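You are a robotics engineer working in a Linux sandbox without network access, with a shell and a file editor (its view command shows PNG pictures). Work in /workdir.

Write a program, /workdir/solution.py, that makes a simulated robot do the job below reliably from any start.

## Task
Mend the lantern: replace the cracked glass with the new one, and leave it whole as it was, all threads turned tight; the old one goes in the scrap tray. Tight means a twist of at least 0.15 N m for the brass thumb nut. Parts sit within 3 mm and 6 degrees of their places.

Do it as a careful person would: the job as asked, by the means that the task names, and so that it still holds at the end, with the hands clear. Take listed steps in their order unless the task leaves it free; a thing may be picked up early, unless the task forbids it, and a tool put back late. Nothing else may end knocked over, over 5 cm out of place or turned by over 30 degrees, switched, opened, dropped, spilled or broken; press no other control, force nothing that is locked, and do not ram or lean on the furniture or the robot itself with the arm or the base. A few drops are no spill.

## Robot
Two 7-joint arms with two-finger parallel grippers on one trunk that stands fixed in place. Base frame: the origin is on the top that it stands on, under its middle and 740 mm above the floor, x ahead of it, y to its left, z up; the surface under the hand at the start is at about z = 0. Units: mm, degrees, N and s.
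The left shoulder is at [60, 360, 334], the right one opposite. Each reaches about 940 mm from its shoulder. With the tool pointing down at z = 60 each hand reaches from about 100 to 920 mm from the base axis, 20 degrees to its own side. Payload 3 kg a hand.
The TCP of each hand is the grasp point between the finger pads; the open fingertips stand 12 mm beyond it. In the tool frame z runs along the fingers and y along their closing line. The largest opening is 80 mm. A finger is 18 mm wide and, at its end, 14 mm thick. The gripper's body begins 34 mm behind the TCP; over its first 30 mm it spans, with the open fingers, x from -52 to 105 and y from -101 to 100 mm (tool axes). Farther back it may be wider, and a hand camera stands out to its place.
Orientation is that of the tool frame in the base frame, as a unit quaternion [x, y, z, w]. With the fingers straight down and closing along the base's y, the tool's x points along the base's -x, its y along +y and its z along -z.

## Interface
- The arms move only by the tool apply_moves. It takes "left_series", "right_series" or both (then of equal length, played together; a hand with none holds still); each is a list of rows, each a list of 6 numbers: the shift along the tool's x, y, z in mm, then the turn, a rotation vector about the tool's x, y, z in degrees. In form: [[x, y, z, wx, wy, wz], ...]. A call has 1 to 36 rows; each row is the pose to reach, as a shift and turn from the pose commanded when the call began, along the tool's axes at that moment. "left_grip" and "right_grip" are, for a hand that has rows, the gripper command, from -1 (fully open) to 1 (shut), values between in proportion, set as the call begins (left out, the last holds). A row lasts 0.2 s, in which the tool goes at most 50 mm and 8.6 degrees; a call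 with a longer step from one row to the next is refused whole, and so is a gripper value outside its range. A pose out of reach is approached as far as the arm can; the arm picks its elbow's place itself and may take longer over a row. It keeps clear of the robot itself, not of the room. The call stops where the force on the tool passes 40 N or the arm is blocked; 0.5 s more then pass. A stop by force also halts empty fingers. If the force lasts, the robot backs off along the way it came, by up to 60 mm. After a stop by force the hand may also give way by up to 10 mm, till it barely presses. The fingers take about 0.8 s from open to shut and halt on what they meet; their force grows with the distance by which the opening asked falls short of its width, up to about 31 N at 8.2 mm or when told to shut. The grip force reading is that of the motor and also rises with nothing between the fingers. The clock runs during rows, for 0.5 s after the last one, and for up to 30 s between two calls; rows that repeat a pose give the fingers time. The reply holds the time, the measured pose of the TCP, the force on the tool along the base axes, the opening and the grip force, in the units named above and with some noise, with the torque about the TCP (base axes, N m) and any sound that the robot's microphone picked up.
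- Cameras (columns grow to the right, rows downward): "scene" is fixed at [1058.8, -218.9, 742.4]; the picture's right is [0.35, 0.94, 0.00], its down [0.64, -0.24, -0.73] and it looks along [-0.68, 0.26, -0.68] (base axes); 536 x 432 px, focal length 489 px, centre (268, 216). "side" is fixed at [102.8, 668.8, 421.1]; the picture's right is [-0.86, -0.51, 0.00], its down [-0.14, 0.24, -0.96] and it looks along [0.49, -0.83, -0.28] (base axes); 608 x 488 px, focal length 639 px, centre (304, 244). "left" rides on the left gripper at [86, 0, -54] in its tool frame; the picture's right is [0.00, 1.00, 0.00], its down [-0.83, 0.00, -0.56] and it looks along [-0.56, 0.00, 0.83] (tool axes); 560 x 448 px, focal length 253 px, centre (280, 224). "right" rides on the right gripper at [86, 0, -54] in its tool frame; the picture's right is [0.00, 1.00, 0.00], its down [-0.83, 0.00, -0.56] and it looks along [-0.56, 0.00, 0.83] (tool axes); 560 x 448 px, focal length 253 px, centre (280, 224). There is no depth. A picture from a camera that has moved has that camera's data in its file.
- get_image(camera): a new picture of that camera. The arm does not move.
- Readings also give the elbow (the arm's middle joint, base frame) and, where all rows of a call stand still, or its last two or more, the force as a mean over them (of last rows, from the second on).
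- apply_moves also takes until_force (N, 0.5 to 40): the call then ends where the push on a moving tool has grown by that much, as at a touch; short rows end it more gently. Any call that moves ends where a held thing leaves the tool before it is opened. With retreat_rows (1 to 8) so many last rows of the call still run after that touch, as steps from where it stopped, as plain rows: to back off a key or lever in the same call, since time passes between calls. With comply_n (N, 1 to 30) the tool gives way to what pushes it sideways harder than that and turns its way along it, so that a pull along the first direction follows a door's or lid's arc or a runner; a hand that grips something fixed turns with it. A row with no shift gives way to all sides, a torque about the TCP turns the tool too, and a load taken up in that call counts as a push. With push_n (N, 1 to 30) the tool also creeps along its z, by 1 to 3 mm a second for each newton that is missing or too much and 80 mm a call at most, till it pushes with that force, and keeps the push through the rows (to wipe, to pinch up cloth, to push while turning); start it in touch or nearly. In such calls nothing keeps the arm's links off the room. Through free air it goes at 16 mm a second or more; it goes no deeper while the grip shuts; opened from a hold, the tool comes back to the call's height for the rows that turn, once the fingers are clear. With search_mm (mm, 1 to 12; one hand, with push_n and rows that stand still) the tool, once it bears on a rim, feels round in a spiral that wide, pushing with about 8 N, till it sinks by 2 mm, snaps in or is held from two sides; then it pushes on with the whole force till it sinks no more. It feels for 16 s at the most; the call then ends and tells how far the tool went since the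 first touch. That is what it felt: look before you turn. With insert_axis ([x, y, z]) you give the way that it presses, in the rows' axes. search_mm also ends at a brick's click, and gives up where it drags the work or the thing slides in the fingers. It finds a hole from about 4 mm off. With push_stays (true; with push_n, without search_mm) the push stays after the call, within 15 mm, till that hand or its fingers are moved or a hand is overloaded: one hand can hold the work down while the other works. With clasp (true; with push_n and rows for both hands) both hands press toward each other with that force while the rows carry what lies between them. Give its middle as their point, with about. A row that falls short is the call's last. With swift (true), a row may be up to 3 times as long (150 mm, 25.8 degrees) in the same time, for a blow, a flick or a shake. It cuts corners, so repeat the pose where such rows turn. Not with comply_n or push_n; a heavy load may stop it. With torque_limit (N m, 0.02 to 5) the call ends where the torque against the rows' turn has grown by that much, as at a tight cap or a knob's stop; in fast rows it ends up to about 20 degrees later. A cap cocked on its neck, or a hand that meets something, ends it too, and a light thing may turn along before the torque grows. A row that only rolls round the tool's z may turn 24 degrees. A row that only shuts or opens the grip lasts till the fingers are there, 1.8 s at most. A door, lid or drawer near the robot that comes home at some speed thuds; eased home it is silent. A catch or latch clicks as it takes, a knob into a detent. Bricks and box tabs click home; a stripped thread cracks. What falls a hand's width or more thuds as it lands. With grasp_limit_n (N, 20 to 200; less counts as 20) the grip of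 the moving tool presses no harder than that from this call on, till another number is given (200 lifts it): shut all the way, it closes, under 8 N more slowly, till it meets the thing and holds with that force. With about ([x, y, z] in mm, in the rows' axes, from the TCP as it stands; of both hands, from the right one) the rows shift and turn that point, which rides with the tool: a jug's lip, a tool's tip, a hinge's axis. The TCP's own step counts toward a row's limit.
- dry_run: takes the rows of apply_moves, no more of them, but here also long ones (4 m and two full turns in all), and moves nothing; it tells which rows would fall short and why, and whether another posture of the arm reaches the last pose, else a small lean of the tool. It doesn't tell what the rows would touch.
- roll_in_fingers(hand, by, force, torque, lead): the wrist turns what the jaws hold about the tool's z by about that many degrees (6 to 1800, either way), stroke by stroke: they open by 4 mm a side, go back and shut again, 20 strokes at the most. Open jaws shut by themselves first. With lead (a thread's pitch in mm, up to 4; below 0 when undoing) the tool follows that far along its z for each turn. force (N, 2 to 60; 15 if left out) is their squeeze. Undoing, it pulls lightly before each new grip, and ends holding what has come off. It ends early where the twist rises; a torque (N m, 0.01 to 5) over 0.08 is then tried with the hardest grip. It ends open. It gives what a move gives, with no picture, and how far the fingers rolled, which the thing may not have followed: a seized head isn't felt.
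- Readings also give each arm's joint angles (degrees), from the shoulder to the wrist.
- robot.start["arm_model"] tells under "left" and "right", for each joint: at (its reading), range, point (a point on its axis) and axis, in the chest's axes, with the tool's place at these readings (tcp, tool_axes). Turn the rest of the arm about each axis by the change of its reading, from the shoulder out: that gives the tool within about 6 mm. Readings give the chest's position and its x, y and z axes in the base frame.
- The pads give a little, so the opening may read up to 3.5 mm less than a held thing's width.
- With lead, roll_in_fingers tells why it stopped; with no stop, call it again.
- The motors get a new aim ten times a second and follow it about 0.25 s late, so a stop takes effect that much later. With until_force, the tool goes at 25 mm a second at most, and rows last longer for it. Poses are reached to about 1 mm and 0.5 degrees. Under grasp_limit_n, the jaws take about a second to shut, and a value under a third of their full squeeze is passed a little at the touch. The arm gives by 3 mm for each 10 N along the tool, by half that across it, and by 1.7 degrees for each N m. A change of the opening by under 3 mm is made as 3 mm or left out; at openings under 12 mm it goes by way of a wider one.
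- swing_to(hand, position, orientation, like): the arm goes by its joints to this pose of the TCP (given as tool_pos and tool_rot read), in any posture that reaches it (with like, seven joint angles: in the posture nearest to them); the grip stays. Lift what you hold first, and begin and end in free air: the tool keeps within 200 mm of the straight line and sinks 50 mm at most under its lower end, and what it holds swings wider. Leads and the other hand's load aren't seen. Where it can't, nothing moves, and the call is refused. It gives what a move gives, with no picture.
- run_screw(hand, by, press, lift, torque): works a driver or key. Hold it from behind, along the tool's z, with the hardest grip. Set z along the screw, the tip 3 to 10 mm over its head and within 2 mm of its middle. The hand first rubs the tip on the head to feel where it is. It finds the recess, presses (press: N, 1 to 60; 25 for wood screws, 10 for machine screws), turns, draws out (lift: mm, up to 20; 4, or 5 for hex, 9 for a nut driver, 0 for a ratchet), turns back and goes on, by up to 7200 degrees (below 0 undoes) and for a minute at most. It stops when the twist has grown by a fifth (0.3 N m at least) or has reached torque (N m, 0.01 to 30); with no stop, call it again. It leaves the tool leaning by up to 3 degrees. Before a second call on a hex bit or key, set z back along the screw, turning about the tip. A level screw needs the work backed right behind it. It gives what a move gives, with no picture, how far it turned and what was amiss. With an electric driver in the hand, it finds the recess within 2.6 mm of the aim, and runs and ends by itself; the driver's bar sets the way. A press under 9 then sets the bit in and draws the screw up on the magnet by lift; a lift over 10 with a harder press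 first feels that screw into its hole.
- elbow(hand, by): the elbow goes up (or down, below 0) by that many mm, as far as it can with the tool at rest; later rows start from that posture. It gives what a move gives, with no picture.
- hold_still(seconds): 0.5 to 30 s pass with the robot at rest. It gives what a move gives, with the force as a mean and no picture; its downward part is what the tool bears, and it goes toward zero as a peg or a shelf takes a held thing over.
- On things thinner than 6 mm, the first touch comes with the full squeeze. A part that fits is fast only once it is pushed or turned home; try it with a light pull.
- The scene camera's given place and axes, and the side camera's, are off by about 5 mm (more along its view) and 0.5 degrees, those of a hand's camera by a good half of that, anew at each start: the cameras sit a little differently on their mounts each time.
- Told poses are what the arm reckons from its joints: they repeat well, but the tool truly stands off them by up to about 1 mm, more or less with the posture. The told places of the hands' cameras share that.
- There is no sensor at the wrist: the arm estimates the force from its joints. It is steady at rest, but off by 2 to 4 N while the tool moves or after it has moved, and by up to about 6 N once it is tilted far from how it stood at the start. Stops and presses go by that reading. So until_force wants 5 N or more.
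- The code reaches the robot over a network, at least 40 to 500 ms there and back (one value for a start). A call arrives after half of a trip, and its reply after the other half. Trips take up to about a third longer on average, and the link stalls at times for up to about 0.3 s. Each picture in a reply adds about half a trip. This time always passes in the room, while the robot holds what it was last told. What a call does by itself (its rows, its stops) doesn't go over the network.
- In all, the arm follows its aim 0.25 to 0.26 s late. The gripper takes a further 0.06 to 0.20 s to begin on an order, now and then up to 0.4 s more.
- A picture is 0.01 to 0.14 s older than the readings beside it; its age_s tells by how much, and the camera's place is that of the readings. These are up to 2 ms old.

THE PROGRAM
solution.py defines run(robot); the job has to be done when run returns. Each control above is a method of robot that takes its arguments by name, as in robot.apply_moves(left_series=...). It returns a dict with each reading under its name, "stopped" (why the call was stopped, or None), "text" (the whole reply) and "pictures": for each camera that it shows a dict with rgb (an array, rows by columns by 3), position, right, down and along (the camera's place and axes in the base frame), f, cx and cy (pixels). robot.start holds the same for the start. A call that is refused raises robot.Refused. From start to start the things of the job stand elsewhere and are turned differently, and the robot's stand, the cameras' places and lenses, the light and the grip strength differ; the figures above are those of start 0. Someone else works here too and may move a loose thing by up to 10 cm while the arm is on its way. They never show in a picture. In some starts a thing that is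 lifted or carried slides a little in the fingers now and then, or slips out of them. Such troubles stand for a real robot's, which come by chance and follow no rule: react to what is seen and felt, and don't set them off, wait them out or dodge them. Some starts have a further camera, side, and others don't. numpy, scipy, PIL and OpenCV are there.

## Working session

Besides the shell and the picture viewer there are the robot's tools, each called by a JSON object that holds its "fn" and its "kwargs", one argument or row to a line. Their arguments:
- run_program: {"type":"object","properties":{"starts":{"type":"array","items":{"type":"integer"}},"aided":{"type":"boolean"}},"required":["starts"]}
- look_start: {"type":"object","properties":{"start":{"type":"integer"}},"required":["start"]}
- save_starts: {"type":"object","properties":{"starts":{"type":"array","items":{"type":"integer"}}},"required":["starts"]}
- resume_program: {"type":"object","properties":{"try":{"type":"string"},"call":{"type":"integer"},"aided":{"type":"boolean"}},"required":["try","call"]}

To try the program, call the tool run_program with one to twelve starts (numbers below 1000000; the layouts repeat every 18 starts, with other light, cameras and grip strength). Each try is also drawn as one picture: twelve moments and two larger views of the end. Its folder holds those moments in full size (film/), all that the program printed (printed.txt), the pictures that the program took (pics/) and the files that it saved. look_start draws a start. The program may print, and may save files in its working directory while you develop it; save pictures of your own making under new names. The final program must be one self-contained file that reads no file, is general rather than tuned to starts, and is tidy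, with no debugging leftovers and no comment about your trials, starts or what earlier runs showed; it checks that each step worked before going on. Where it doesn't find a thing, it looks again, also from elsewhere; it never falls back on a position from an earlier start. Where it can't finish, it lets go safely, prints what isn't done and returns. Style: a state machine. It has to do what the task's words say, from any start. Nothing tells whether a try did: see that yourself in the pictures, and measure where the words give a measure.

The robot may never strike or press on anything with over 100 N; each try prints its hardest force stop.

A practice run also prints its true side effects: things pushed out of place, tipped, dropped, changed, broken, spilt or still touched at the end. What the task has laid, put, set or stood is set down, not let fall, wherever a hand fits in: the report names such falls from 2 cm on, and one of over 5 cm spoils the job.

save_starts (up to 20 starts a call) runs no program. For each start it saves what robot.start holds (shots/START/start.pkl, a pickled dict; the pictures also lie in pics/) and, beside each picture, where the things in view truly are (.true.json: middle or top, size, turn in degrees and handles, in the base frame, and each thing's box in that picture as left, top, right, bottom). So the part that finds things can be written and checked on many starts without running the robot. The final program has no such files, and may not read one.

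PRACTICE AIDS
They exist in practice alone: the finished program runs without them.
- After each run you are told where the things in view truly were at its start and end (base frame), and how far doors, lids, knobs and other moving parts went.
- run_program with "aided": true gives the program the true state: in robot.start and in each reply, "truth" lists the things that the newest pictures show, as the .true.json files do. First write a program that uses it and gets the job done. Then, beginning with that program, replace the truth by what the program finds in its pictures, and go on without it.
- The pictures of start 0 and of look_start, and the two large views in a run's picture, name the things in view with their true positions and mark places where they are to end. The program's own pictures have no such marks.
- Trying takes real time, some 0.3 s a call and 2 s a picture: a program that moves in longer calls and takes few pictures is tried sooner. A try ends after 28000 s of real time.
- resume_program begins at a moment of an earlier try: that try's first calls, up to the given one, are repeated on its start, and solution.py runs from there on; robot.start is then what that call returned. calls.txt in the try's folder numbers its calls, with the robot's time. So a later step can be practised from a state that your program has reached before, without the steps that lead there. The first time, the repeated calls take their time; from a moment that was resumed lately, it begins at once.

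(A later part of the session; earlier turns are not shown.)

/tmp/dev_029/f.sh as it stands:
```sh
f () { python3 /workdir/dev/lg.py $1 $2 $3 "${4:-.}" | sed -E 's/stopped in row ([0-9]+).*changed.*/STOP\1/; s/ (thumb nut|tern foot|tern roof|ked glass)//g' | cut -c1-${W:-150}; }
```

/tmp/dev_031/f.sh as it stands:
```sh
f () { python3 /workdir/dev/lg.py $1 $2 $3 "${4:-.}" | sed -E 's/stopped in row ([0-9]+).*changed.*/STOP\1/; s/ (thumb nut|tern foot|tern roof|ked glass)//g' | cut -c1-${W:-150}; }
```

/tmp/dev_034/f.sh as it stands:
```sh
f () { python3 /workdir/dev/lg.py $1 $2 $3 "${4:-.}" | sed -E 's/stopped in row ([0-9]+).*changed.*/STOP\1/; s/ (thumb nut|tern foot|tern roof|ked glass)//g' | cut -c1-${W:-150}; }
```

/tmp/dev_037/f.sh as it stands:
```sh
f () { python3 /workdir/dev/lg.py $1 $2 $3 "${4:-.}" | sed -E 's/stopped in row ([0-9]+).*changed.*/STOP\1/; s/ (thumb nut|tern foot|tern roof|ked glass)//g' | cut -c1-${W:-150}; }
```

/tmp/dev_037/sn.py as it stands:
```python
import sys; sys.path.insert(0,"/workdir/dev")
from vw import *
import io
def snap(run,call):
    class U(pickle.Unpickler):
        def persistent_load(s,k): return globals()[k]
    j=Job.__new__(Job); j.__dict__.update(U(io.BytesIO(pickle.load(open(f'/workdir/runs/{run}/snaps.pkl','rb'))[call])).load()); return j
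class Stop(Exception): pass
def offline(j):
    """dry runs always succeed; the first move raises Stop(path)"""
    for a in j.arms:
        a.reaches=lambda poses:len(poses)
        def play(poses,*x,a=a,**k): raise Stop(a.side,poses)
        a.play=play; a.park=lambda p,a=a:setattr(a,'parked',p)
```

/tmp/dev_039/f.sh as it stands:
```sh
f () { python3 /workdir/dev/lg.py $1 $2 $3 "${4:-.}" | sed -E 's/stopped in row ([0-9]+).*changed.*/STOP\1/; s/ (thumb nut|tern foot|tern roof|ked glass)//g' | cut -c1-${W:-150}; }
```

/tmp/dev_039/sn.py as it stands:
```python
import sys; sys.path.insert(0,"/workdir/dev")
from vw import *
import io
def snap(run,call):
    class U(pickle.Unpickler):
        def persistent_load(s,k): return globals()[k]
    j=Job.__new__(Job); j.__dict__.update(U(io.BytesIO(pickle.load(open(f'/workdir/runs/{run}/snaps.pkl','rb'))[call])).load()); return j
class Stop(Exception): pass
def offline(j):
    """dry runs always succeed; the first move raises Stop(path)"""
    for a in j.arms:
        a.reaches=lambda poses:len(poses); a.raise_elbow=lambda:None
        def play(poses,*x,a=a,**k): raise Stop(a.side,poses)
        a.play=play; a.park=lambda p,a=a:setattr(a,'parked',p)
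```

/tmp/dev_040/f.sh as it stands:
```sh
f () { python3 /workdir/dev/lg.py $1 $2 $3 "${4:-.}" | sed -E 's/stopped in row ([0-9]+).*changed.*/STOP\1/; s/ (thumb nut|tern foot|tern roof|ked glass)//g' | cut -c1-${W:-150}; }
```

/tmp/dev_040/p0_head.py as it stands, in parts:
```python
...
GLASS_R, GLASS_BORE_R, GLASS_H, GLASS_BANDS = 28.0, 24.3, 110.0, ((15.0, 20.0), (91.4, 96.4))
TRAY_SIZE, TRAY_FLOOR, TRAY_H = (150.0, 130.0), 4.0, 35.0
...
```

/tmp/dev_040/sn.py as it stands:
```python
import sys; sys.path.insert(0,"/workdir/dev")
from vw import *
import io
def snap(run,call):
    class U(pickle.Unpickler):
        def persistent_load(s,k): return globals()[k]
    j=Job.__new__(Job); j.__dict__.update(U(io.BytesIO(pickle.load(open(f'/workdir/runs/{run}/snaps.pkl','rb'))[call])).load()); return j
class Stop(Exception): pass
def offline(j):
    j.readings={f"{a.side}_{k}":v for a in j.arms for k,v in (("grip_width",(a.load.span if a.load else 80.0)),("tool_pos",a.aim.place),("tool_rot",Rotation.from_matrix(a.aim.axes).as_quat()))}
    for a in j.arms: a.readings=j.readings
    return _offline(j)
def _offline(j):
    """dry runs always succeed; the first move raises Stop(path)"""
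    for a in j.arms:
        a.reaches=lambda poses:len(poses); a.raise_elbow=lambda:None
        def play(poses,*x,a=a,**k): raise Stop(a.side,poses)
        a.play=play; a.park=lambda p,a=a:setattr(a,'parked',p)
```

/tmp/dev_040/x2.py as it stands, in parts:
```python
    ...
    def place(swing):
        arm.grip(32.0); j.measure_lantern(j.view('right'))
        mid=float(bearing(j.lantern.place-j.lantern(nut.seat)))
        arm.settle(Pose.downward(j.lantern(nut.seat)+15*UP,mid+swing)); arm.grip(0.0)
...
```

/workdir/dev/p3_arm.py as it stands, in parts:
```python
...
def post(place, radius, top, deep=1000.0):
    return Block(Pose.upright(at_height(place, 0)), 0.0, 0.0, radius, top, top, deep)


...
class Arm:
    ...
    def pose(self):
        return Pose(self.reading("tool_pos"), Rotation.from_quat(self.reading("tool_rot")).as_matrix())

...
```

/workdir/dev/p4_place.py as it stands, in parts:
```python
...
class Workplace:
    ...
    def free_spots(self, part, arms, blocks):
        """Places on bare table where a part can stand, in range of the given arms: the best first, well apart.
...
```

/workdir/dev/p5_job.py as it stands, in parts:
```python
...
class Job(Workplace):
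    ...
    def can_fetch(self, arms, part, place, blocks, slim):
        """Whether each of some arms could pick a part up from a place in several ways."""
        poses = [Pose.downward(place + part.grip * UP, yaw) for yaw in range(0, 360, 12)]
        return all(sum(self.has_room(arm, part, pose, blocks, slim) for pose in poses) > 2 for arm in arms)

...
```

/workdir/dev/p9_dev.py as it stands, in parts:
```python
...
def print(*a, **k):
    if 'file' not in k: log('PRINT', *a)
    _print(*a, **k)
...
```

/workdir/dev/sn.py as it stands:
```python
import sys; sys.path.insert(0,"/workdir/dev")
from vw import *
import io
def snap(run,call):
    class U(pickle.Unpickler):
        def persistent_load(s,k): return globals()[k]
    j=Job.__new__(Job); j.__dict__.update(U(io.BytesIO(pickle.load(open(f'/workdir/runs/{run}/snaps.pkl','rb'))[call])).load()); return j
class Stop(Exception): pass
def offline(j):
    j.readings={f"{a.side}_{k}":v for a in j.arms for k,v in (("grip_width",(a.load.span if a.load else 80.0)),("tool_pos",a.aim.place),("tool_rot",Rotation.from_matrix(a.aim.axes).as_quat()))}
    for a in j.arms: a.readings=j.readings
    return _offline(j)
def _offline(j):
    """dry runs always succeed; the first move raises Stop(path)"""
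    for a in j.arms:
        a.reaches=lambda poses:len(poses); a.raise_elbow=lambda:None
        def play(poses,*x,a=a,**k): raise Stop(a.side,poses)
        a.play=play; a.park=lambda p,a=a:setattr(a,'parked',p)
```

```bash
cd /workdir; . dev/f.sh; W=170 f 042_start421 455 853 | grep -v "dry " | head -20; W=170 f 042_start421 455 853 | grep "dry " | sed -E 's/.*\] y-?[0-9]+ //' | sort | uniq -c | sort -rn | head; W=170 f 042_start421 455 480 | head -14; W=200 f 042_start223 1262 1278 | grep -v "dry "
```

```text
[455] fit GLASS [62] [ 424.8 -163.8 0. ] y-247.6 t0.0 d[-0.4 0.5 0. ] s0.84 ok glass [23.0, 198.0, 55.0] y-44.0 t0 | [425.0, -163.0, 55.0] y134.0 t0 
[457] r 7 [ 424.9 -162.8 380.3] y-247.6 tilt0.6 e-52 F[-4.0, 0.1, -0.9] Tz-0.08 w75.3 g0.0 
[458] r 0 [ 443.3 -165.7 400.3] y26.7 tilt0.2 e-29 F[-2.0, -2.1, -0.9] Tz-0.13 w75.3 g0.0 
[724] l 27 G-1.0 [499.3 -57.2 350.1] y-125.0 tilt0.2 e-38 F[1.3, -0.5, -1.3] Tz0.01 w80.0 g0.1 
[853] PRINT PICK_UP: the left arm finds no way 
    392 the other arm 
      1 [455] STATE PICK_UP cracked glass dry 84 real 694 cpu 13 
[455] fit GLASS [62] [ 424.8 -163.8 0. ] y-247.6 t0.0 d[-0.4 0.5 0. ] s0.84 ok glass [23.0, 198.0, 55.0] y-44.0 t0 | [425.0, -163.0, 55.0] y134.0 t0 
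[455] STATE PICK_UP cracked glass dry 84 real 694 cpu 13 
[457] r 7 [ 424.9 -162.8 380.3] y-247.6 tilt0.6 e-52 F[-4.0, 0.1, -0.9] Tz-0.08 w75.3 g0.0 
[458] r 0 [ 443.3 -165.7 400.3] y26.7 tilt0.2 e-29 F[-2.0, -2.1, -0.9] Tz-0.13 w75.3 g0.0 
[459] dry l 28/36 at [ 464. -110. 260.] y11 roll61 to [ 425. -164. 220.] y15 the other arm 
[460] dry l 27/36 at [ 528. -114. 260.] y9 roll54 to [ 425. -164. 220.] y15 the other arm 
[461] dry l 26/36 at [443. -63. 285.] y11 roll58 to [ 425. -164. 220.] y15 the other arm 
[462] dry l 28/36 at [492. -84. 260.] y15 roll60 to [ 425. -164. 220.] y15 the other arm 
[463] dry l 28/36 at [ 464. -110. 260.] y21 roll70 to [ 425. -164. 220.] y15 the other arm 
[464] dry l 28/36 at [ 464. -110. 260.] y2 roll51 to [ 425. -164. 220.] y15 the other arm 
[465] dry l 27/36 at [ 528. -114. 260.] y-6 roll39 to [ 425. -164. 220.] y15 the other arm 
[466] dry l 27/36 at [ 528. -114. 260.] y25 roll70 to [ 425. -164. 220.] y15 the other arm 
[467] dry l 28/36 at [ 464. -110. 260.] y-10 roll39 to [ 425. -164. 220.] y-10 the other arm 
[468] dry l 27/36 at [ 528. -114. 260.] y-10 roll35 to [ 425. -164. 220.] y-10 the other arm 
[1270] l 19 G-1.0 [ 341.9 -294.4 420.2] y-164.3 tilt0.2 e-52 F[0.1, -0.8, -0.8] Tz0.24 w80.0 g0.1 
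[1271] guesses cracked glass [70, 71, 72] ['[ 197.3 -542.3 64.2] t21 s0.56', '[ 190.6 -553.7 38.7] t79 s0.51', '[ 324.5 -164.6 76.1] t31 s0.46'] glass [23.0, 198.0, 55.0] y-44.0 t0 | [340.0, -201.0, 5
[1273] l 2 [ 341.9 -294.3 420.5] y-164.3 tilt0.2 e-52 F[0.2, -0.7, -0.7] Tz0.24 w80.0 g0.2 
[1274] l 0 [335.8 689.9 400.6] y50.1 tilt0.3 e34 F[1.3, -0.5, -0.2] Tz0.07 w80.0 g0.1 
[1276] r 32 G-1.0 [ 544.2 -344.4 258.8] y10.0 tilt0.5 e1 F[-1.4, 2.8, 3.1] Tz-0.24 w80.0 g0.0 stopped in row 15 (right hand): the force on the tool passed its limit at 40 N (the readings are from afte
[1276] PRINT SEARCH: the right arm did not get there: stopped in row 15 (right hand): the force on the tool passed its limit at 40 N (the readings are from after the stop) 
[1278] r 2 {'until_force': 15.0} [ 544. -344.3 268.8] y9.9 tilt0.3 e1 F[-0.5, 2.2, 2.5] Tz-0.26 w80.0 g0.1 
```

View /workdir/runs/042_start421/film.png

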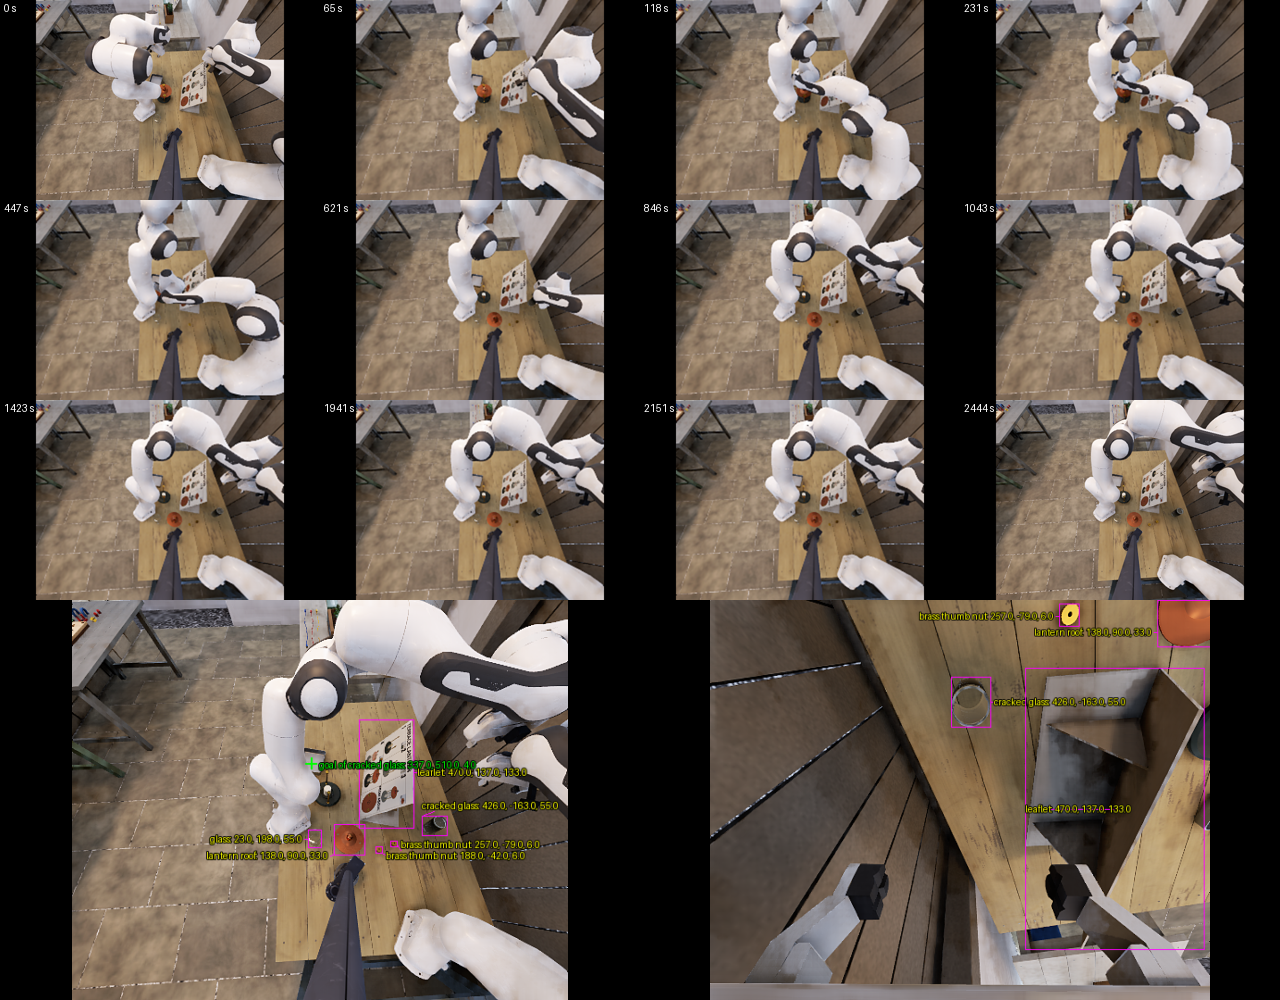

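```bash
cd /workdir; cat dev/mp.py; cat > /tmp/t2.py <<'E'
import sys; sys.path.insert(0,"/workdir/dev")
from sn import *
for s in (421,223,439,403,277,259,205,187,169,151):
    run=f'042_start{s}'; L=[l for l in open(f'/workdir/runs/{run}/dev.txt') if 'STATE PUT_ASIDE cracked' in l]; c=int(L[0].split()[0][1:])
    j=snap(run,c); offline(j); part=j.old; arms=j.arms
    blocks=j.blocks()+[post(j.tray.place,55.,TRAY_FLOOR+GLASS_H)]
    spots=j.free_spots(part,arms,blocks)
    print(s,'leaf',j.leaflet.place.round(),round(j.leaflet.yaw),'roof',j.roof.pose.place[:2].round(),'nuts',[n.pose.place[:2].round() for n in j.nuts])
    print('    ',' '.join(f"{p[0]:.0f},{p[1]:.0f}:{int(j.can_fetch(arms,part,p,blocks,False))}{int(j.can_fetch(arms,part,p,blocks,True))}" for p in spots))
E
python3 /tmp/t2.py
```

```text
"""top-down map of a snapshot"""
from sn import *
def tomap(j,extra=(),k=0.8,paths=()):
    im=np.full((800,1100,3),255,'u1')
    P=lambda p:(int(550-p[1]*k*0.9),int(650-p[0]*k*0.9)); s=k*0.9
    pl=np.c_[np.argwhere(j.table.wood)*5+j.table.corner][::3]
    for p in pl: cv2.circle(im,P(p),2,(240,225,190),-1)
    for b in j.blocks():
        pts=[b.pose([sx*b.half_x,sy*b.half_y,0])+b.radius*heading(a+b.pose.yaw) for (sx,sy,a0) in ((1,1,0),(-1,1,90),(-1,-1,180),(1,-1,270)) for a in a0+np.arange(0,91,15)]
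        cv2.polylines(im,[np.array([P(p) for p in pts])],True,(0,0,0),1)
    for a in j.arms: cv2.circle(im,P(a.aim.place),5,(255,0,0),-1); cv2.line(im,P(a.shoulder),P(a.aim.place),(255,0,0),1); cv2.line(im,P(a.aim.place),P(a.aim([86,0,0])),(0,150,0),2)
    for p,c in extra: cv2.circle(im,P(p),2,c,-1)
    return im
421 leaf [457. 160.   0.] -149 roof [137.  89.] nuts [array([257., -79.]), array([188., -42.])]
     365,257:01 233,17:00 365,-91:00 113,-43:00 497,-43:00 437,-79:00 557,-7:00 341,-127:00 401,-115:00 593,17:00 485,-91:00 545,-55:00 641,41:00 317,-163:01 377,-151:00 449,-127:01 593,-31:01 317,-91:00 425,-163:11 353,-187:01 629,-7:01 521,-115:11 293,-127:00 401,-199:11 485,-151:11 581,-79:11 461,-187:11 629,-55:11 437,-223:11 557,-139:11 521,-175:11
223 leaf [450. 156.   0.] -149 roof [174. -58.] nuts [array([ 404., -118.]), array([ 320., -102.])]
     364,255:01 196,63:00 112,39:00 472,-57:00 532,-21:00 580,3:00 616,27:00 520,-69:00 568,-45:01 496,-105:01 412,-57:00 616,-21:01 340,-201:11 556,-93:11 652,3:01 388,-213:11 472,-141:11 340,-153:00 532,-129:11 424,-189:11 604,-69:11 472,-189:11 508,-165:11 448,-225:11 592,-117:11
439 leaf [455. 162.   0.] -149 roof [ 382. -127.] nuts [array([172., 121.]), array([199., -53.])]
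     368,267:11 152,27:11 188,51:01 224,27:00 128,-9:01 104,39:00 188,3:01 248,-9:00 512,-33:00 548,-9:00 272,-45:00 572,27:00 248,-81:01 608,51:00 452,-33:00 488,-69:00 512,-165:11 488,-201:11
403 leaf [464. 156.   0.] -151 roof [139. 100.] nuts [array([260., -81.]), array([190., -42.])]
     379,279:11 235,15:00 115,-33:00 379,-81:00 259,-21:00 427,-81:00 499,-45:00 343,-117:00 547,-21:00 475,-81:00 403,-117:00 595,3:00 319,-153:00 451,-117:00 631,27:00 535,-69:00 367,-153:00 451,-33:00 511,-105:01 511,3:00 427,-153:01 583,-45:01 343,-189:01 559,27:00 391,-189:11 487,-141:11 631,-21:01 463,-177:11 367,-225:11 559,-105:11 667,3:01 427,-213:11 535,-141:11 619,-69:11 511,-177:11 487,-213:11
277 leaf [462. 160.   0.] -150 roof [140. 100.] nuts [array([142., -11.]), array([192., -42.])]
     368,266:11 236,14:00 272,-94:00 380,-82:00 320,-106:00 260,-22:00 452,-70:00 512,-34:00 560,-10:00 416,-106:00 356,-130:00 296,-142:01 596,14:00 500,-82:00 548,-58:00 644,38:00 464,-118:01 332,-166:01 392,-154:00 524,14:00 596,-34:01 440,-154:11 368,-190:11 608,62:00 632,-10:01 416,-190:11 524,-118:11 488,-154:11 584,-82:11 392,-226:11 464,-190:11 632,-58:11 440,-226:11 548,-154:11 512,-190:11
259 leaf [444. 152.   0.] -149 roof [188. -50.] nuts [array([ 401., -146.]), array([ 322., -117.])]
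     367,264:11 115,36:00 475,-60:00 511,-36:00 547,-12:00 391,-72:00 595,12:00 631,36:00 511,-84:00 547,-60:00 583,-36:00 439,-84:00 499,-132:11 631,-12:01 547,-108:11 667,12:01 343,-192:01 583,-84:11 619,-60:11 487,-180:11 379,-216:11 427,-216:11 535,-156:11
205 leaf [466. 164.   0.] -149 roof [ 394. -127.] nuts [array([151.,  -6.]), array([201., -54.])]
     367,269:11 187,65:11 223,17:00 115,41:00 259,-19:00 271,-67:00 523,-31:00 103,-43:00 559,17:00 475,-31:00 271,-115:01 595,53:00 499,-67:00 499,-175:01
187 leaf [459. 154.   0.] -150 roof [139.  92.] nuts [array([261., -88.]), array([189., -51.])]
     367,260:11 235,8:00 115,-40:00 379,-88:00 259,-28:00 451,-76:00 511,-40:00 355,-124:00 415,-112:00 535,-4:00 499,-88:00 319,-160:00 391,-148:00 463,-124:01 583,20:00 463,-28:00 319,-88:00 355,-184:01 439,-160:11 619,44:00 403,-196:11 535,-112:11 487,-160:11 655,20:00 463,-196:11 535,-160:11
169 leaf [446. 150.   0.] -149 roof [187. -47.] nuts [array([ 394., -154.]), array([ 323., -116.])]
     368,266:11 104,38:00 476,-58:00 536,-22:00 584,2:00 416,-70:00 620,26:00 524,-70:00 476,-106:00 572,-46:00 368,-82:00 620,-22:01 524,-118:11 560,-94:11 488,-154:11 656,2:01 332,-190:01 608,-70:11 356,-226:11 404,-226:11 464,-190:11 560,-142:11 524,-178:11
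151 leaf [456. 160.   0.] -149 roof [ 430. -125.] nuts [array([271., -89.]), array([201., -53.])]
     367,259:01 163,55:11 139,19:11 199,31:01 235,7:00 127,-29:01 175,-5:01 259,-29:00 559,-5:00 607,19:00 511,-17:00 643,43:00 595,-29:01 571,-65:01 643,-5:01 307,-137:00 331,-185:01 619,-65:11 559,-113:11 355,-221:11 547,-161:11
```

```bash
cd /workdir; ls; wc -l dev/p*.py; cat dev/build.py; cat dev/ed.py
```

```text
dev
pics
runs
shots
solution.py
start0
v
   130 dev/p0_head.py
   310 dev/p1_view.py
   262 dev/p2_find.py
   328 dev/p3_arm.py
   463 dev/p4_place.py
   793 dev/p5_job.py
   130 dev/p9_dev.py
  2416 total
"""build.py final | dev [stop=STATE] [resume=TRY:CALL] [exp=file]"""
import sys,glob,pickle
src=''.join(open(f).read() for f in sorted(glob.glob('/workdir/dev/p[0-8]_*.py')))
if sys.argv[1]!='final':
    o=dict(a.split('=') for a in sys.argv[2:]); R=None
    if 'resume' in o:
        t,c=o['resume'].split(':'); R=(int(c),pickle.load(open(f'/workdir/runs/{t}/snaps.pkl','rb'))[int(c)])
    src+=open('/workdir/dev/p9_dev.py').read()+f"\nSTOP_AT={o.get('stop')!r}\nRESUME={R!r}\nDROP={o.get('drop',0)}\nMAXDROPS={o.get('maxdrops',2)}\nDROPWHAT={o.get('what','.')!r}\n"+(open(o['exp']).read() if 'exp' in o else '')
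compile(src,'s','exec'); open('/workdir/solution.py','w').write(src); print(len(src.split('\n')),'lines')
def sub(p,a,b):
    p='/workdir/dev/'+{'0':'p0_head','1':'p1_view','2':'p2_find','3':'p3_arm','4':'p4_place','5':'p5_job','9':'p9_dev'}[p]+'.py'
    s=open(p).read(); assert s.count(a)==1,(p,a,s.count(a)); open(p,'w').write(s.replace(a,b))
def func(p,name,new):
    """replace a def (method or function) by new text"""
    import re
    p='/workdir/dev/'+{'0':'p0_head','1':'p1_view','2':'p2_find','3':'p3_arm','4':'p4_place','5':'p5_job','9':'p9_dev'}[p]+'.py'
    L=open(p).read().split('\n'); I=[i for i,l in enumerate(L) if re.match(r'\s*def '+name+r'\(',l)]; assert len(I)==1,(name,I)
    i=I[0]; ind=len(L[i])-len(L[i].lstrip()); k=i+1
    while k<len(L) and (not L[k].strip() or len(L[k])-len(L[k].lstrip())>ind): k+=1
    while not L[k-1].strip(): k-=1
    if new.strip(): L[i:k]=new.strip('\n').split('\n')
    else: L[i:k+1]=[]
    open(p,'w').write('\n'.join(L))
```

```bash
cd /workdir; cat dev/p5_job.py | head -420
```

```text
# ---------------------------------------------------------------------------------- the job

class State(Enum):
    """The states of the job; each value names the method that does the state's work."""
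    SURVEY = "survey"
    LOOK_AGAIN = "look_again"
    SEARCH = "search"
    UNSCREW = "unscrew"
    PICK_UP = "pick_up"
    PUT_ASIDE = "put_aside"
    SCRAP = "scrap"
    SEAT_GLASS = "seat_glass"
    SEAT_ROOF = "seat_roof"
    SET_NUT = "set_nut"
    TIGHTEN = "tighten"
    MAKE_ROOM = "make_room"
    PUT_BACK = "put_back"
    INSPECT = "inspect"
    DONE = "done"


class Job(Workplace):
    """The state machine.  Each state checks its own work; the next follows from where the parts are.

    setbacks tells how often in a row the present step has failed: each new try goes a little differently.
    While the lantern stands slid aside, home is its own place, and room_for the nut that is to be fetched.
    """
    MAX_TROUBLES, MAX_VISITS = {State.SEARCH: 4, State.INSPECT: 3}, 20
    HAND_ROOM = 205.0  # how far from its middle the lantern may be in the hand's way
    STROKE, STROKE_OPENING, LAST_TURN = 35, 32.0, 13.0
    UNDOING_TWIST, SEATING_TWIST = 0.4, 0.25  # N m
    TIGHT_ONCE, TIGHT_TWICE = 0.26, 0.17  # N m: a single reading of the twist must leave room for the joints' friction
    STROKE_HEIGHT = 151.5  # any lower, and the back of the hand rubs on the chimney's ring
    LEANS = ((0, 0), (-12, 0), (-22, 0), (20, 0), (35, 0), (-32, 0),  # of the hand, and how far off the part's middle it grips
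             (0, 4.5), (-12, 4.5), (-22, 4.5), (12, -4.5), (24, -4.5), (38, -4.5), (0, 6.5), (0, -6.5))
    TO_FLIP = ((-24, 0),)  # from this lean, the hand can turn a nut far enough to stand it on its side
    ON_ITS_SIDE = ((180, 0), (0, 20), (180, -20), (0, 36), (180, 10), (0, 0))  # the hand's yaw from the nut's axis, and its lean

    def __init__(self, robot):
        super().__init__(robot)
        self.surveyed = self.in_doubt = self.inspected = False
        self.troubles, self.visits, self.setbacks = Counter(), Counter(), 0
        self.first_yaw = self.home = self.room_for = None

    def next_state(self):
        """The state that is due, and the part that it works on."""
        if not self.surveyed:
            return State.SURVEY, None
        due = self.part_due()
        for arm in self.arms:
            part = arm.load
            if part and (self.in_doubt or self.room_for):
                return State.PUT_ASIDE, part
            if part is self.old and arm.serves(self.tray.place) and part.held.tilt > 150:
                return State.SCRAP, part
            if part and part is due and self.goes_in(part) and arm is self.main and not part.askew:
                return {self.new: State.SEAT_GLASS, self.roof: State.SEAT_ROOF}.get(part, State.SET_NUT), part
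            if part:
                return State.PUT_ASIDE, part
        if self.in_doubt:
            return State.LOOK_AGAIN, None
        for nut in filter(self.hemmed_in, self.nuts):
            return State.MAKE_ROOM, nut
        if self.room_for:
            return self.next_while_aside(self.room_for)
        for where, state in ((Where.LOST, State.SEARCH), (Where.ASTRAY, State.PICK_UP)):
            for part in self.parts:
                if part.where is where and not self.can_wait(part):
                    return state, part
        if due is None and self.out_of_place():
            return State.PUT_BACK, None
        if due is None:
            return (State.DONE if self.inspected else State.INSPECT), None
        if due in self.nuts and due.where is Where.LANTERN:
            return (State.TIGHTEN if self.goes_in(due) else State.UNSCREW), due
        return State.PICK_UP, due

    def next_while_aside(self, nut):
        """The lantern stands aside only till the nut has been fetched, or has been tried for in vain."""
        if nut.where is Where.LOST and not self.troubles[State.SEARCH, nut]:
            return State.SEARCH, nut
        if self.lies_by(nut, self.home) and self.troubles[State.PICK_UP, nut] < 4:
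            return State.PICK_UP, nut
        return State.PUT_BACK, None

    def goes_in(self, part):
        """Whether a part's way is into the lantern, and not out of it."""
        return part is self.new or (part is not self.old and self.new.where is Where.LANTERN)

    def can_wait(self, part):
        """Whether a nut has not been found or got at, and taking away the roof or a glass may yet uncover it."""
        if part not in self.nuts or self.goes_in(self.roof):
            return False
        taken_out = sum(other.where is not Where.LANTERN for other in (self.roof, self.old))
        if part.where is Where.LOST:
            return self.troubles[State.SEARCH, part] > taken_out
        return part.pose.place[2] < COLLAR_TOP / 2 and self.troubles[State.PICK_UP, part] // 2 > taken_out

    def lies_by(self, nut, place):
        """Whether a nut lies on the table so near a place that the lantern there may be in the hand's way."""
        return (nut.where in (Where.TABLE, Where.ASTRAY) and nut.middle(nut.pose)[2] < FOOT_H
                and length(nut.middle(nut.pose) - place) < self.HAND_ROOM)

    def hemmed_in(self, nut):
        """Whether the hand has not got at a nut, and sliding the lantern aside may help."""
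        return (self.troubles[State.PICK_UP, nut] >= 2 and self.visits[State.MAKE_ROOM, nut] < 3
                and self.roof.where is Where.LANTERN and self.lies_by(nut, self.lantern.place))

    def out_of_place(self):
        """Whether the lantern has been slid aside, or has turned far along with the nuts."""
        slid = self.home is not None and length(self.lantern.place - self.home) > 15.0
        return slid or abs(wrap(self.lantern.yaw - self.first_yaw)) > 22.0

    def parts_left(self):
        """The parts that are not yet where they belong."""
        return ([self.old] * (self.old.where is not Where.TRAY)
                + [part for part in (self.new, self.roof) if part.where is not Where.LANTERN]
                + [nut for nut in self.nuts if not nut.tight])

    def part_due(self):
        """The part to work on next.  The first nut, which is harder to get at, comes off last and goes on first."""
        in_the_way = [part for part in self.nuts[::-1] + [self.roof] if part.where is Where.LANTERN and not self.goes_in(part)]
        return next(iter(in_the_way + self.parts_left()), None)

    def run(self):
        step = self.next_state()
        while step[0] is not State.DONE:
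            self.setbacks = self.troubles[step]
            if self.setbacks >= self.MAX_TROUBLES.get(step[0], 8) or self.visits[step] >= self.MAX_VISITS:
                return self.give_up()
            self.visits[step] += 1
            try:
                getattr(self, step[0].value)(step[1])
                self.troubles[step] = 0
            except Trouble as trouble:
                print(f"{step[0].name}: {trouble}")
                self.troubles[step] += 1
                self.in_doubt = self.in_doubt or isinstance(trouble, OutOfSight)
                self.recover()
            step = self.next_state()
        print("The lantern is mended, and the cracked glass is in the tray.")

    def holder(self, part):
        return next(arm for arm in self.arms if arm.load is part)

    # ------------------------------------------------------------------ looking the job over

    def survey(self, _):
        """Finds the lantern, the tray, the new glass and the free table; each new try looks from elsewhere."""
        fixed = [self.view(name) for name in self.fixed]
        pose, score = find_lantern(fixed + [self.view(arm.side) for arm in self.arms])
        centre = pose.place if score > 0.35 else WORK_CENTRE
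        self.main = self.arms_for(centre)[0]
        arm, other = self.main, self.other(self.main)
        other.aside = 50 * other.outward
        self.park(other, other.parkings(centre)[-1])
        views = self.overview(arm, centre + 30 * self.setbacks * heading(130.0 * self.setbacks))
        pose, score = find_lantern(views) if views else (None, 0.0)
        if score < 0.35:
            raise Trouble("the lantern is not in sight")
        for one_camera in [views] + [[view] for view in fixed]:
            learn_wood(one_camera, pose.place)
        yaw = find_rod_line(views, pose.place)  # the first nut is the one that the other arm leaves less room for
        self.lantern = Pose.upright(pose.place, yaw + 180.0 * (heading(yaw) @ (other.shoulder - pose.place) < 0))
        self.table = TableMap(views + fixed, pose.place, [arm.shoulder, other.shoulder])
        leaflet, score = find_leaflet(views + fixed, pose, self.table)
        self.leaflet = leaflet if score > 0.2 else None
        self.lantern = self.calibrate(arm, self.lantern_shape(from_afar=True), self.lantern, STANDING_TURNED, 240.0, views)
        if not self.lantern:
            raise Trouble("the lantern could not be measured")
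        if not self.find_tray(views + fixed, pose.place, 450.0):
            raise Trouble("the tray is not in sight")
        self.new.pose = self.find_standing(self.new, views, pose.place, 450.0)
        self.new.where = Where.TABLE if self.new.pose else Where.LOST
        self.look_for_room(arm)
        self.surveyed, self.first_yaw = True, self.lantern.yaw

    def look_for_room(self, arm):
        """While little bare table is known, looks at the stretch in the arm's range of which least has been seen."""
        for _ in range(2):
            if len(self.free_spots(self.roof, [arm], self.blocks())) < 12:
                places = [arm.out_at(450.0, direction, 0.0) for direction in np.arange(-60.0, 61.0, 15.0)]
                patches = [grid(place, 120.0, 20.0) for place in places]
                unseen = [np.sum((self.table.edge_distance(patch) > 0) & ~self.table.bare(patch)
                                 & (lift_needed(level_discs(patch, 0.0), self.blocks(), 0.0) < 0)) for patch in patches]
                self.table.add(self.overview(arm, places[int(np.argmax(unseen))]))

    def look_again(self, _):
        """Looks for the lantern and the tray from higher up, and from another side each time."""
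        visit = self.visits[State.LOOK_AGAIN, None]
        views = self.overview(self.main, self.lantern.place + 50 * (visit > 1) * heading(130.0 * visit))
        if not views or not self.refit_lantern(views, 250.0):
            raise Trouble("the lantern is not in sight")
        if self.old.where is not Where.TRAY and not self.find_tray(views + [self.view("scene")], self.tray.place, 250.0):
            raise Trouble("the tray is not in sight")
        self.in_doubt = False

    def search(self, part):
        """Looks for a part in its seat or where it stood, then round where it was last, and then farther off."""
        last = part.pose.place if part.pose else self.lantern.place
        if part.pose and length((last - self.lantern(part.seat))[:2]) < 40:
            pose = self.examine(self.main, part, self.seat_of(part))
        else:
            pose = None if part.fell else self.examine(self.arms_for(last)[0], part, part.pose)
        if pose:
            return self.note(part, pose)
        ruled_out = []
        round_about = last + 260 * heading(np.arange(0.0, 360.0, 72.0) + 25 * self.setbacks)
        for place in [last] + list(round_about[self.table.edge_distance(round_about) > 0]):
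            for guess, _ in self.guesses(part, self.overview(self.arms_for(place)[0], place), place, 280.0, False, ruled_out):
                pose = self.examine(self.arms_for(guess.place)[0], part, guess)
                if pose:
                    return self.note(part, pose)
                ruled_out.append(part.middle(guess))
        raise Trouble(f"the {part.name} is not in sight")

    # ------------------------------------------------------------------ picking up

    def between_rods(self, arm):
        """Yaws at which the fingers go down beside the glass and clear of the rods."""
        yaws = [self.lantern.yaw + end + swing for swing in (22, -22, 10, -10, 0) for end in (0, 180)]
        return sorted(yaws, key=lambda yaw: abs(arm.roll(Pose.downward(self.lantern.place, yaw)) + 45) > 140)

    def grasps(self, arm, part):
        """Poses of the hand in which it can take a part, in groups: the best group first."""
        pose = self.pose_of(part)
        axis, place = pose.axes[:, 2], pose(part.grip * UP)
        if part in self.nuts:
            return self.nut_grasps(arm, part, pose)
        if part.where is Where.LANTERN and part is not self.roof:
            return [[Pose.downward(place, yaw) for yaw in self.between_rods(arm)]]
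        groups = []
        if 8 < pose.tilt < 100:
            ends = [pose] + [part.flipped(pose)] * (pose.tilt > 70 and part is not self.roof)
            groups += [[Pose.downward(end(part.grip * UP), bearing(end.axes[:, 2]) + 90 - 90 * side, side * portion * end.tilt)
                        for end in ends for side in (1, -1)] for portion in (0.5, 0.3, 0.7, 0.15, 0.9)]
        elif part is self.roof and pose.tilt < 100:
            across_holes = [Pose.downward(place, pose.yaw + side) for side in (90, -90)]
            groups += [sorted(across_holes, key=lambda hand: abs(arm.roll(hand) + 45))]
        if pose.tilt < 25 and part.where is not Where.LANTERN:
            groups += self.leaning(Pose.tipped(place, axis), self.yaws_at(arm, place), self.LEANS)
        if pose.tilt > 50 and part is self.roof:
            slope = unit(UP - axis[2] * axis)
            rim = [part.middle(pose) + (ROOF_R - 12) * unit(slope + aside * np.cross(axis, slope)) for aside in (0.0, -0.4, 0.4)]
            groups += [[Pose(at, np.c_[np.cross(slope, side * axis), side * axis, -slope]) for at in rim for side in (1, -1)]]
        return groups

    def nut_grasps(self, arm, nut, pose):
        """A flat nut can be taken from any side; a tilted one across its level diameter, or else by its faces or edges."""
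        frame = Pose(nut.middle(pose) + (nut.grip - NUT_H / 2) * UP)
        if not 20 < pose.tilt < 160:
            return self.leaning(frame, self.yaws_at(arm, frame.place), self.TO_FLIP * (pose.tilt > 90) + self.LEANS)
        toward = bearing(pose.axes[:, 2])
        groups = [[Pose.downward(frame.place, toward + end, lean)] for end, lean in self.ON_ITS_SIDE]
        for swing in (0, 12, 90, 76, 26, 60, 43) if 65 < pose.tilt < 115 else range(0, 91, 15):
            yaws = toward + np.unique(np.array([swing, 180 - swing, 180 + swing, -swing]) % 360)
            groups += self.leaning(frame, yaws, self.LEANS)
        return groups

    @staticmethod
    def leaning(frame, yaws, leans):
        """For each lean, the poses at some yaws of a hand that points down a frame's z."""
        return [[frame * Pose.downward(np.zeros(3), yaw, lean) * Pose((off, 0, 0)) for yaw in yaws] for lean, off in leans]

    def go_for(self, arm, part):
        """Takes the open hand before a part; gives the pose at which it will grip, in the part's frame.

        After a trouble, other grasps come first.
        """
        blocks, walls = self.blocks([part, "lantern"] if part.where is Where.LANTERN else [part]), tray_blocks(self.tray)
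        for opening, slim in ((part.opening, False), (part.width + 11, False), (part.width + 11, True)):
            choices = []
            for group in self.grasps(arm, part):
                tips = [lowered(pose, fingers(opening)) for pose in group]
                lifts = [np.clip(max(lift_needed(tip, blocks, 4.0), 2.5 - tip[:, 2].min()), 0, 5) for tip in tips]
                poses = [pose.raised(lift) for pose, lift in zip(group, lifts)]
                poses = [pose for pose in poses if off_table(pose, opening) and not straddles(pose, opening, walls)]
                choices += self.clear_choices(arm, poses, opening, 75.0, blocks, slim)[:8]
                if len(choices) > 8:
                    break
            if len(choices) > 2 * (opening == part.opening):
                break
        first = 3 * self.setbacks % max(len(choices), 1)
        return self.pose_of(part).inverse() * self.go(arm, choices[first:] + choices[:first], opening)[1]

    def close_on(self, arm, part):
        """Goes to a part, sees that it is still there, and shuts the fingers on it."""
        standing = part.where is not Where.ASTRAY
        for _ in range(3):
            grasp = self.go_for(arm, part)
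            if not standing or self.measure(arm, part) < 6.0:
                break
        else:
            raise Trouble(f"the {part.name} does not stay put")
        pose = self.pose_of(part) * grasp
        arm.settle(pose.backed(length(arm.aim.place - pose.place)))
        if arm.feel_to(pose, 5.0, 7.0):
            arm.move(pose.backed(75.0), 10.0)
            raise Trouble(f"the hand met something on its way to the {part.name}")
        if standing and self.measure(arm, part) > 4.0:
            raise Trouble(f"the {part.name} has moved")
        arm.settle(self.pose_of(part) * grasp)
        arm.grip(0.0)

    def pick_up(self, part):
        goal = self.tray if part is self.old else self.lantern
        arms = self.arms_for(self.pose_of(part).place, goal.place)
        change = self.setbacks % 3 == 2 and arms[1].serves(self.pose_of(part).place)
        arm = self.main if part.where is Where.LANTERN else arms[int(change)]
        if not arm.camera.calibrated and part.where is Where.TABLE:
            self.calibrate(arm, part.shape, part.pose, (2, 2, 0, 0, 0, 0), part.height + 110)
        self.close_on(arm, part)
        self.take(arm, part, self.pose_of(part))

    def out_from_under(self, arm, part):
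        """The nearest pose back along the fingers at which nothing hangs over the hand."""
        poses, blocks = [arm.aim.backed(by) for by in range(0, 200, 10)], self.blocks([part])
        return next((pose for pose in poses if lift_needed(arm.discs(pose, arm.opening), blocks, 0.0) < 0), arm.aim)

    def take(self, arm, part, pose):
        """Lifts a part that lies between the shut fingers at a pose, till it is clear of what is round it."""
        tool, was = arm.pose, part.where
        facing = tool.axes[:, 1] @ pose.axes[:, 2]
        by_faces = abs(facing) > 0.8 if part is self.roof else abs(facing) > 0.2 and arm.opening < NUT_H + 4
        part.span = part.body.height if by_faces else part.width
        if not part.fits(arm.opening):
            raise Trouble(f"the fingers missed the {part.name}")
        if part is not self.roof and arm.opening > part.span + 2.2:
            raise Trouble(f"the fingers hold more than the {part.name}")
        if part in self.nuts and by_faces:
            pose = Pose.tipped(part.middle(pose), np.sign(facing) * tool.axes[:, 1]).backed(NUT_H / 2)
        elif part is not self.roof:
            axis = pose.axes[:, 2] * (1 if part in self.nuts else -np.sign(pose.axes[:, 2] @ tool.axes[:, 2]))
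            across = tool.axes[:, 1] - (tool.axes[:, 1] @ axis) * axis
            pose = Pose(part.middle(pose), np.c_[np.cross(unit(across), axis), unit(across), axis]).backed(part.height / 2)
        out = self.out_from_under(arm, part) if was is not Where.LANTERN else arm.aim
        part.held, part.where, part.askew, arm.load = tool.inverse() * pose, Where.HAND, was is Where.ASTRAY, part
        rise = max(lift_needed(lowered(out * part.held, part.discs), self.blocks(), 0.0) + 11.0, 16.0)
        if arm.play(line(arm.aim, out, 5.0) + line(out, out.raised(rise), 5.0), until_force=12.0):
            arm.feel_to(tool, 3.0, 6.0)
            self.let_go(arm, was)
            raise Trouble(f"the {part.name} sticks")
        self.measure_load(arm, self.view(arm.side))

    # ------------------------------------------------------------------ sliding the lantern

    def can_slide(self, goal, way):
        """Whether the lantern can slide to a pose, while the hand that holds it goes through some poses and then withdraws."""
        arm, blocks = self.main, self.blocks(["lantern"])
        places, stops = np.linspace(self.lantern.place, goal.place, 7)[2:], way[::-4][::-1] + [way[-1].backed(ROOF_H + 20)]
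        return (self.table.edge_distance(places)[-1] > FOOT_R + 15
                and (lift_needed(level_discs(places, FOOT_R), blocks, 1.0) < 0).all()
                and all(arm.spans(pose) and lift_needed(arm.discs(pose, arm.WIDE), blocks, 8.0) < 0 for pose in stops)
                and arm.reaches(stops) == len(stops))

    def slide_lantern(self, goals):
        """Holds the lantern by its chimney, and slides it to the first of some poses that it can get to.

        Once it is screwed together, the hand bears some of its weight.  If it has tipped a little, it is eased back.
        """
        arm = self.main
        self.close_on(arm, self.roof)
        if not self.roof.fits(arm.opening):
            raise Trouble("the fingers missed the chimney")
        start, ease = arm.aim, 3.5 * all(nut.tight for nut in self.nuts)
        for goal in goals:
            end = goal * self.lantern.inverse() * start
            way = line(start.raised(ease), end.raised(ease), 4.0, 2.0)
            if self.can_slide(goal, way):
                break
        else:
            raise Trouble("the lantern has no free way")
        if not arm.play([start.raised(ease)] + way + [end] * 2, until_force=20.0):
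            arm.move(end.shifted(np.clip(2.2 * (arm.pose.place[2] - end.place[2]), 0, 10) * unit(start.place - end.place)))
        moved = arm.pose * start.inverse() * self.lantern
        self.lantern = Pose.upright(at_height(moved.place, 0), moved.yaw)
        arm.grip(self.roof.opening)
        arm.move(arm.aim.backed(ROOF_H + 20), 12.0)
        self.measure_lantern(self.view(arm.side))

    def make_room(self, nut):
        """Slides the lantern away from a nut, by as little as gives the hand its room, and never far from its own place."""
        here, middle = self.lantern.place, nut.middle(nut.pose)
        self.home, self.room_for = here if self.home is None else self.home, nut
        gap, places = length(here - middle), grid(self.home, 120.0, 12.0)
        places = list(places[(length(places - self.home) < 125) & (length(places - middle) > gap + 20)])
        places.sort(key=lambda place: length(place - here) / 4 - min(length(place - middle), max(180.0, gap + 40)))
        self.slide_lantern([Pose.upright(place, self.lantern.yaw) for place in places])
        if length(self.lantern.place - middle) < gap + 10:
            raise Trouble("the lantern does not slide")
        self.troubles[State.PICK_UP, nut] = 0
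        nut.lose(middle, fell=False)

    def put_back(self, _):
        """Slides the lantern back to how it stood.  If that does not work now, the rest of the job comes first."""
        if self.setbacks >= 2:
            self.room_for = None
        if self.out_of_place():
            self.slide_lantern([Pose.upright(self.lantern.place if self.home is None else self.home, self.first_yaw)])
        if self.out_of_place():
            raise Trouble("the lantern is not back in its place")
        self.home = self.room_for = None

    # ------------------------------------------------------------------ setting down

    def let_go(self, arm, where):
        """Opens the hand and draws it clear of the part."""
        part, arm.load = arm.load, None
        pose, opening = arm.pose * part.held, min(part.opening, part.span + 20)
        part.pose = Pose.upright(at_height(pose.place, TRAY_FLOOR * (where is Where.TRAY)), pose.yaw)
        part.where, part.span = where, part.width
        arm.grip(opening)
        arm.move(arm.aim.backed(part.height - part.grip + 60), 12.0)

    @staticmethod
    def holding_at(arm, place, yaw):
        """The pose of a hand with the given yaw in which its load stands at a place.
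```

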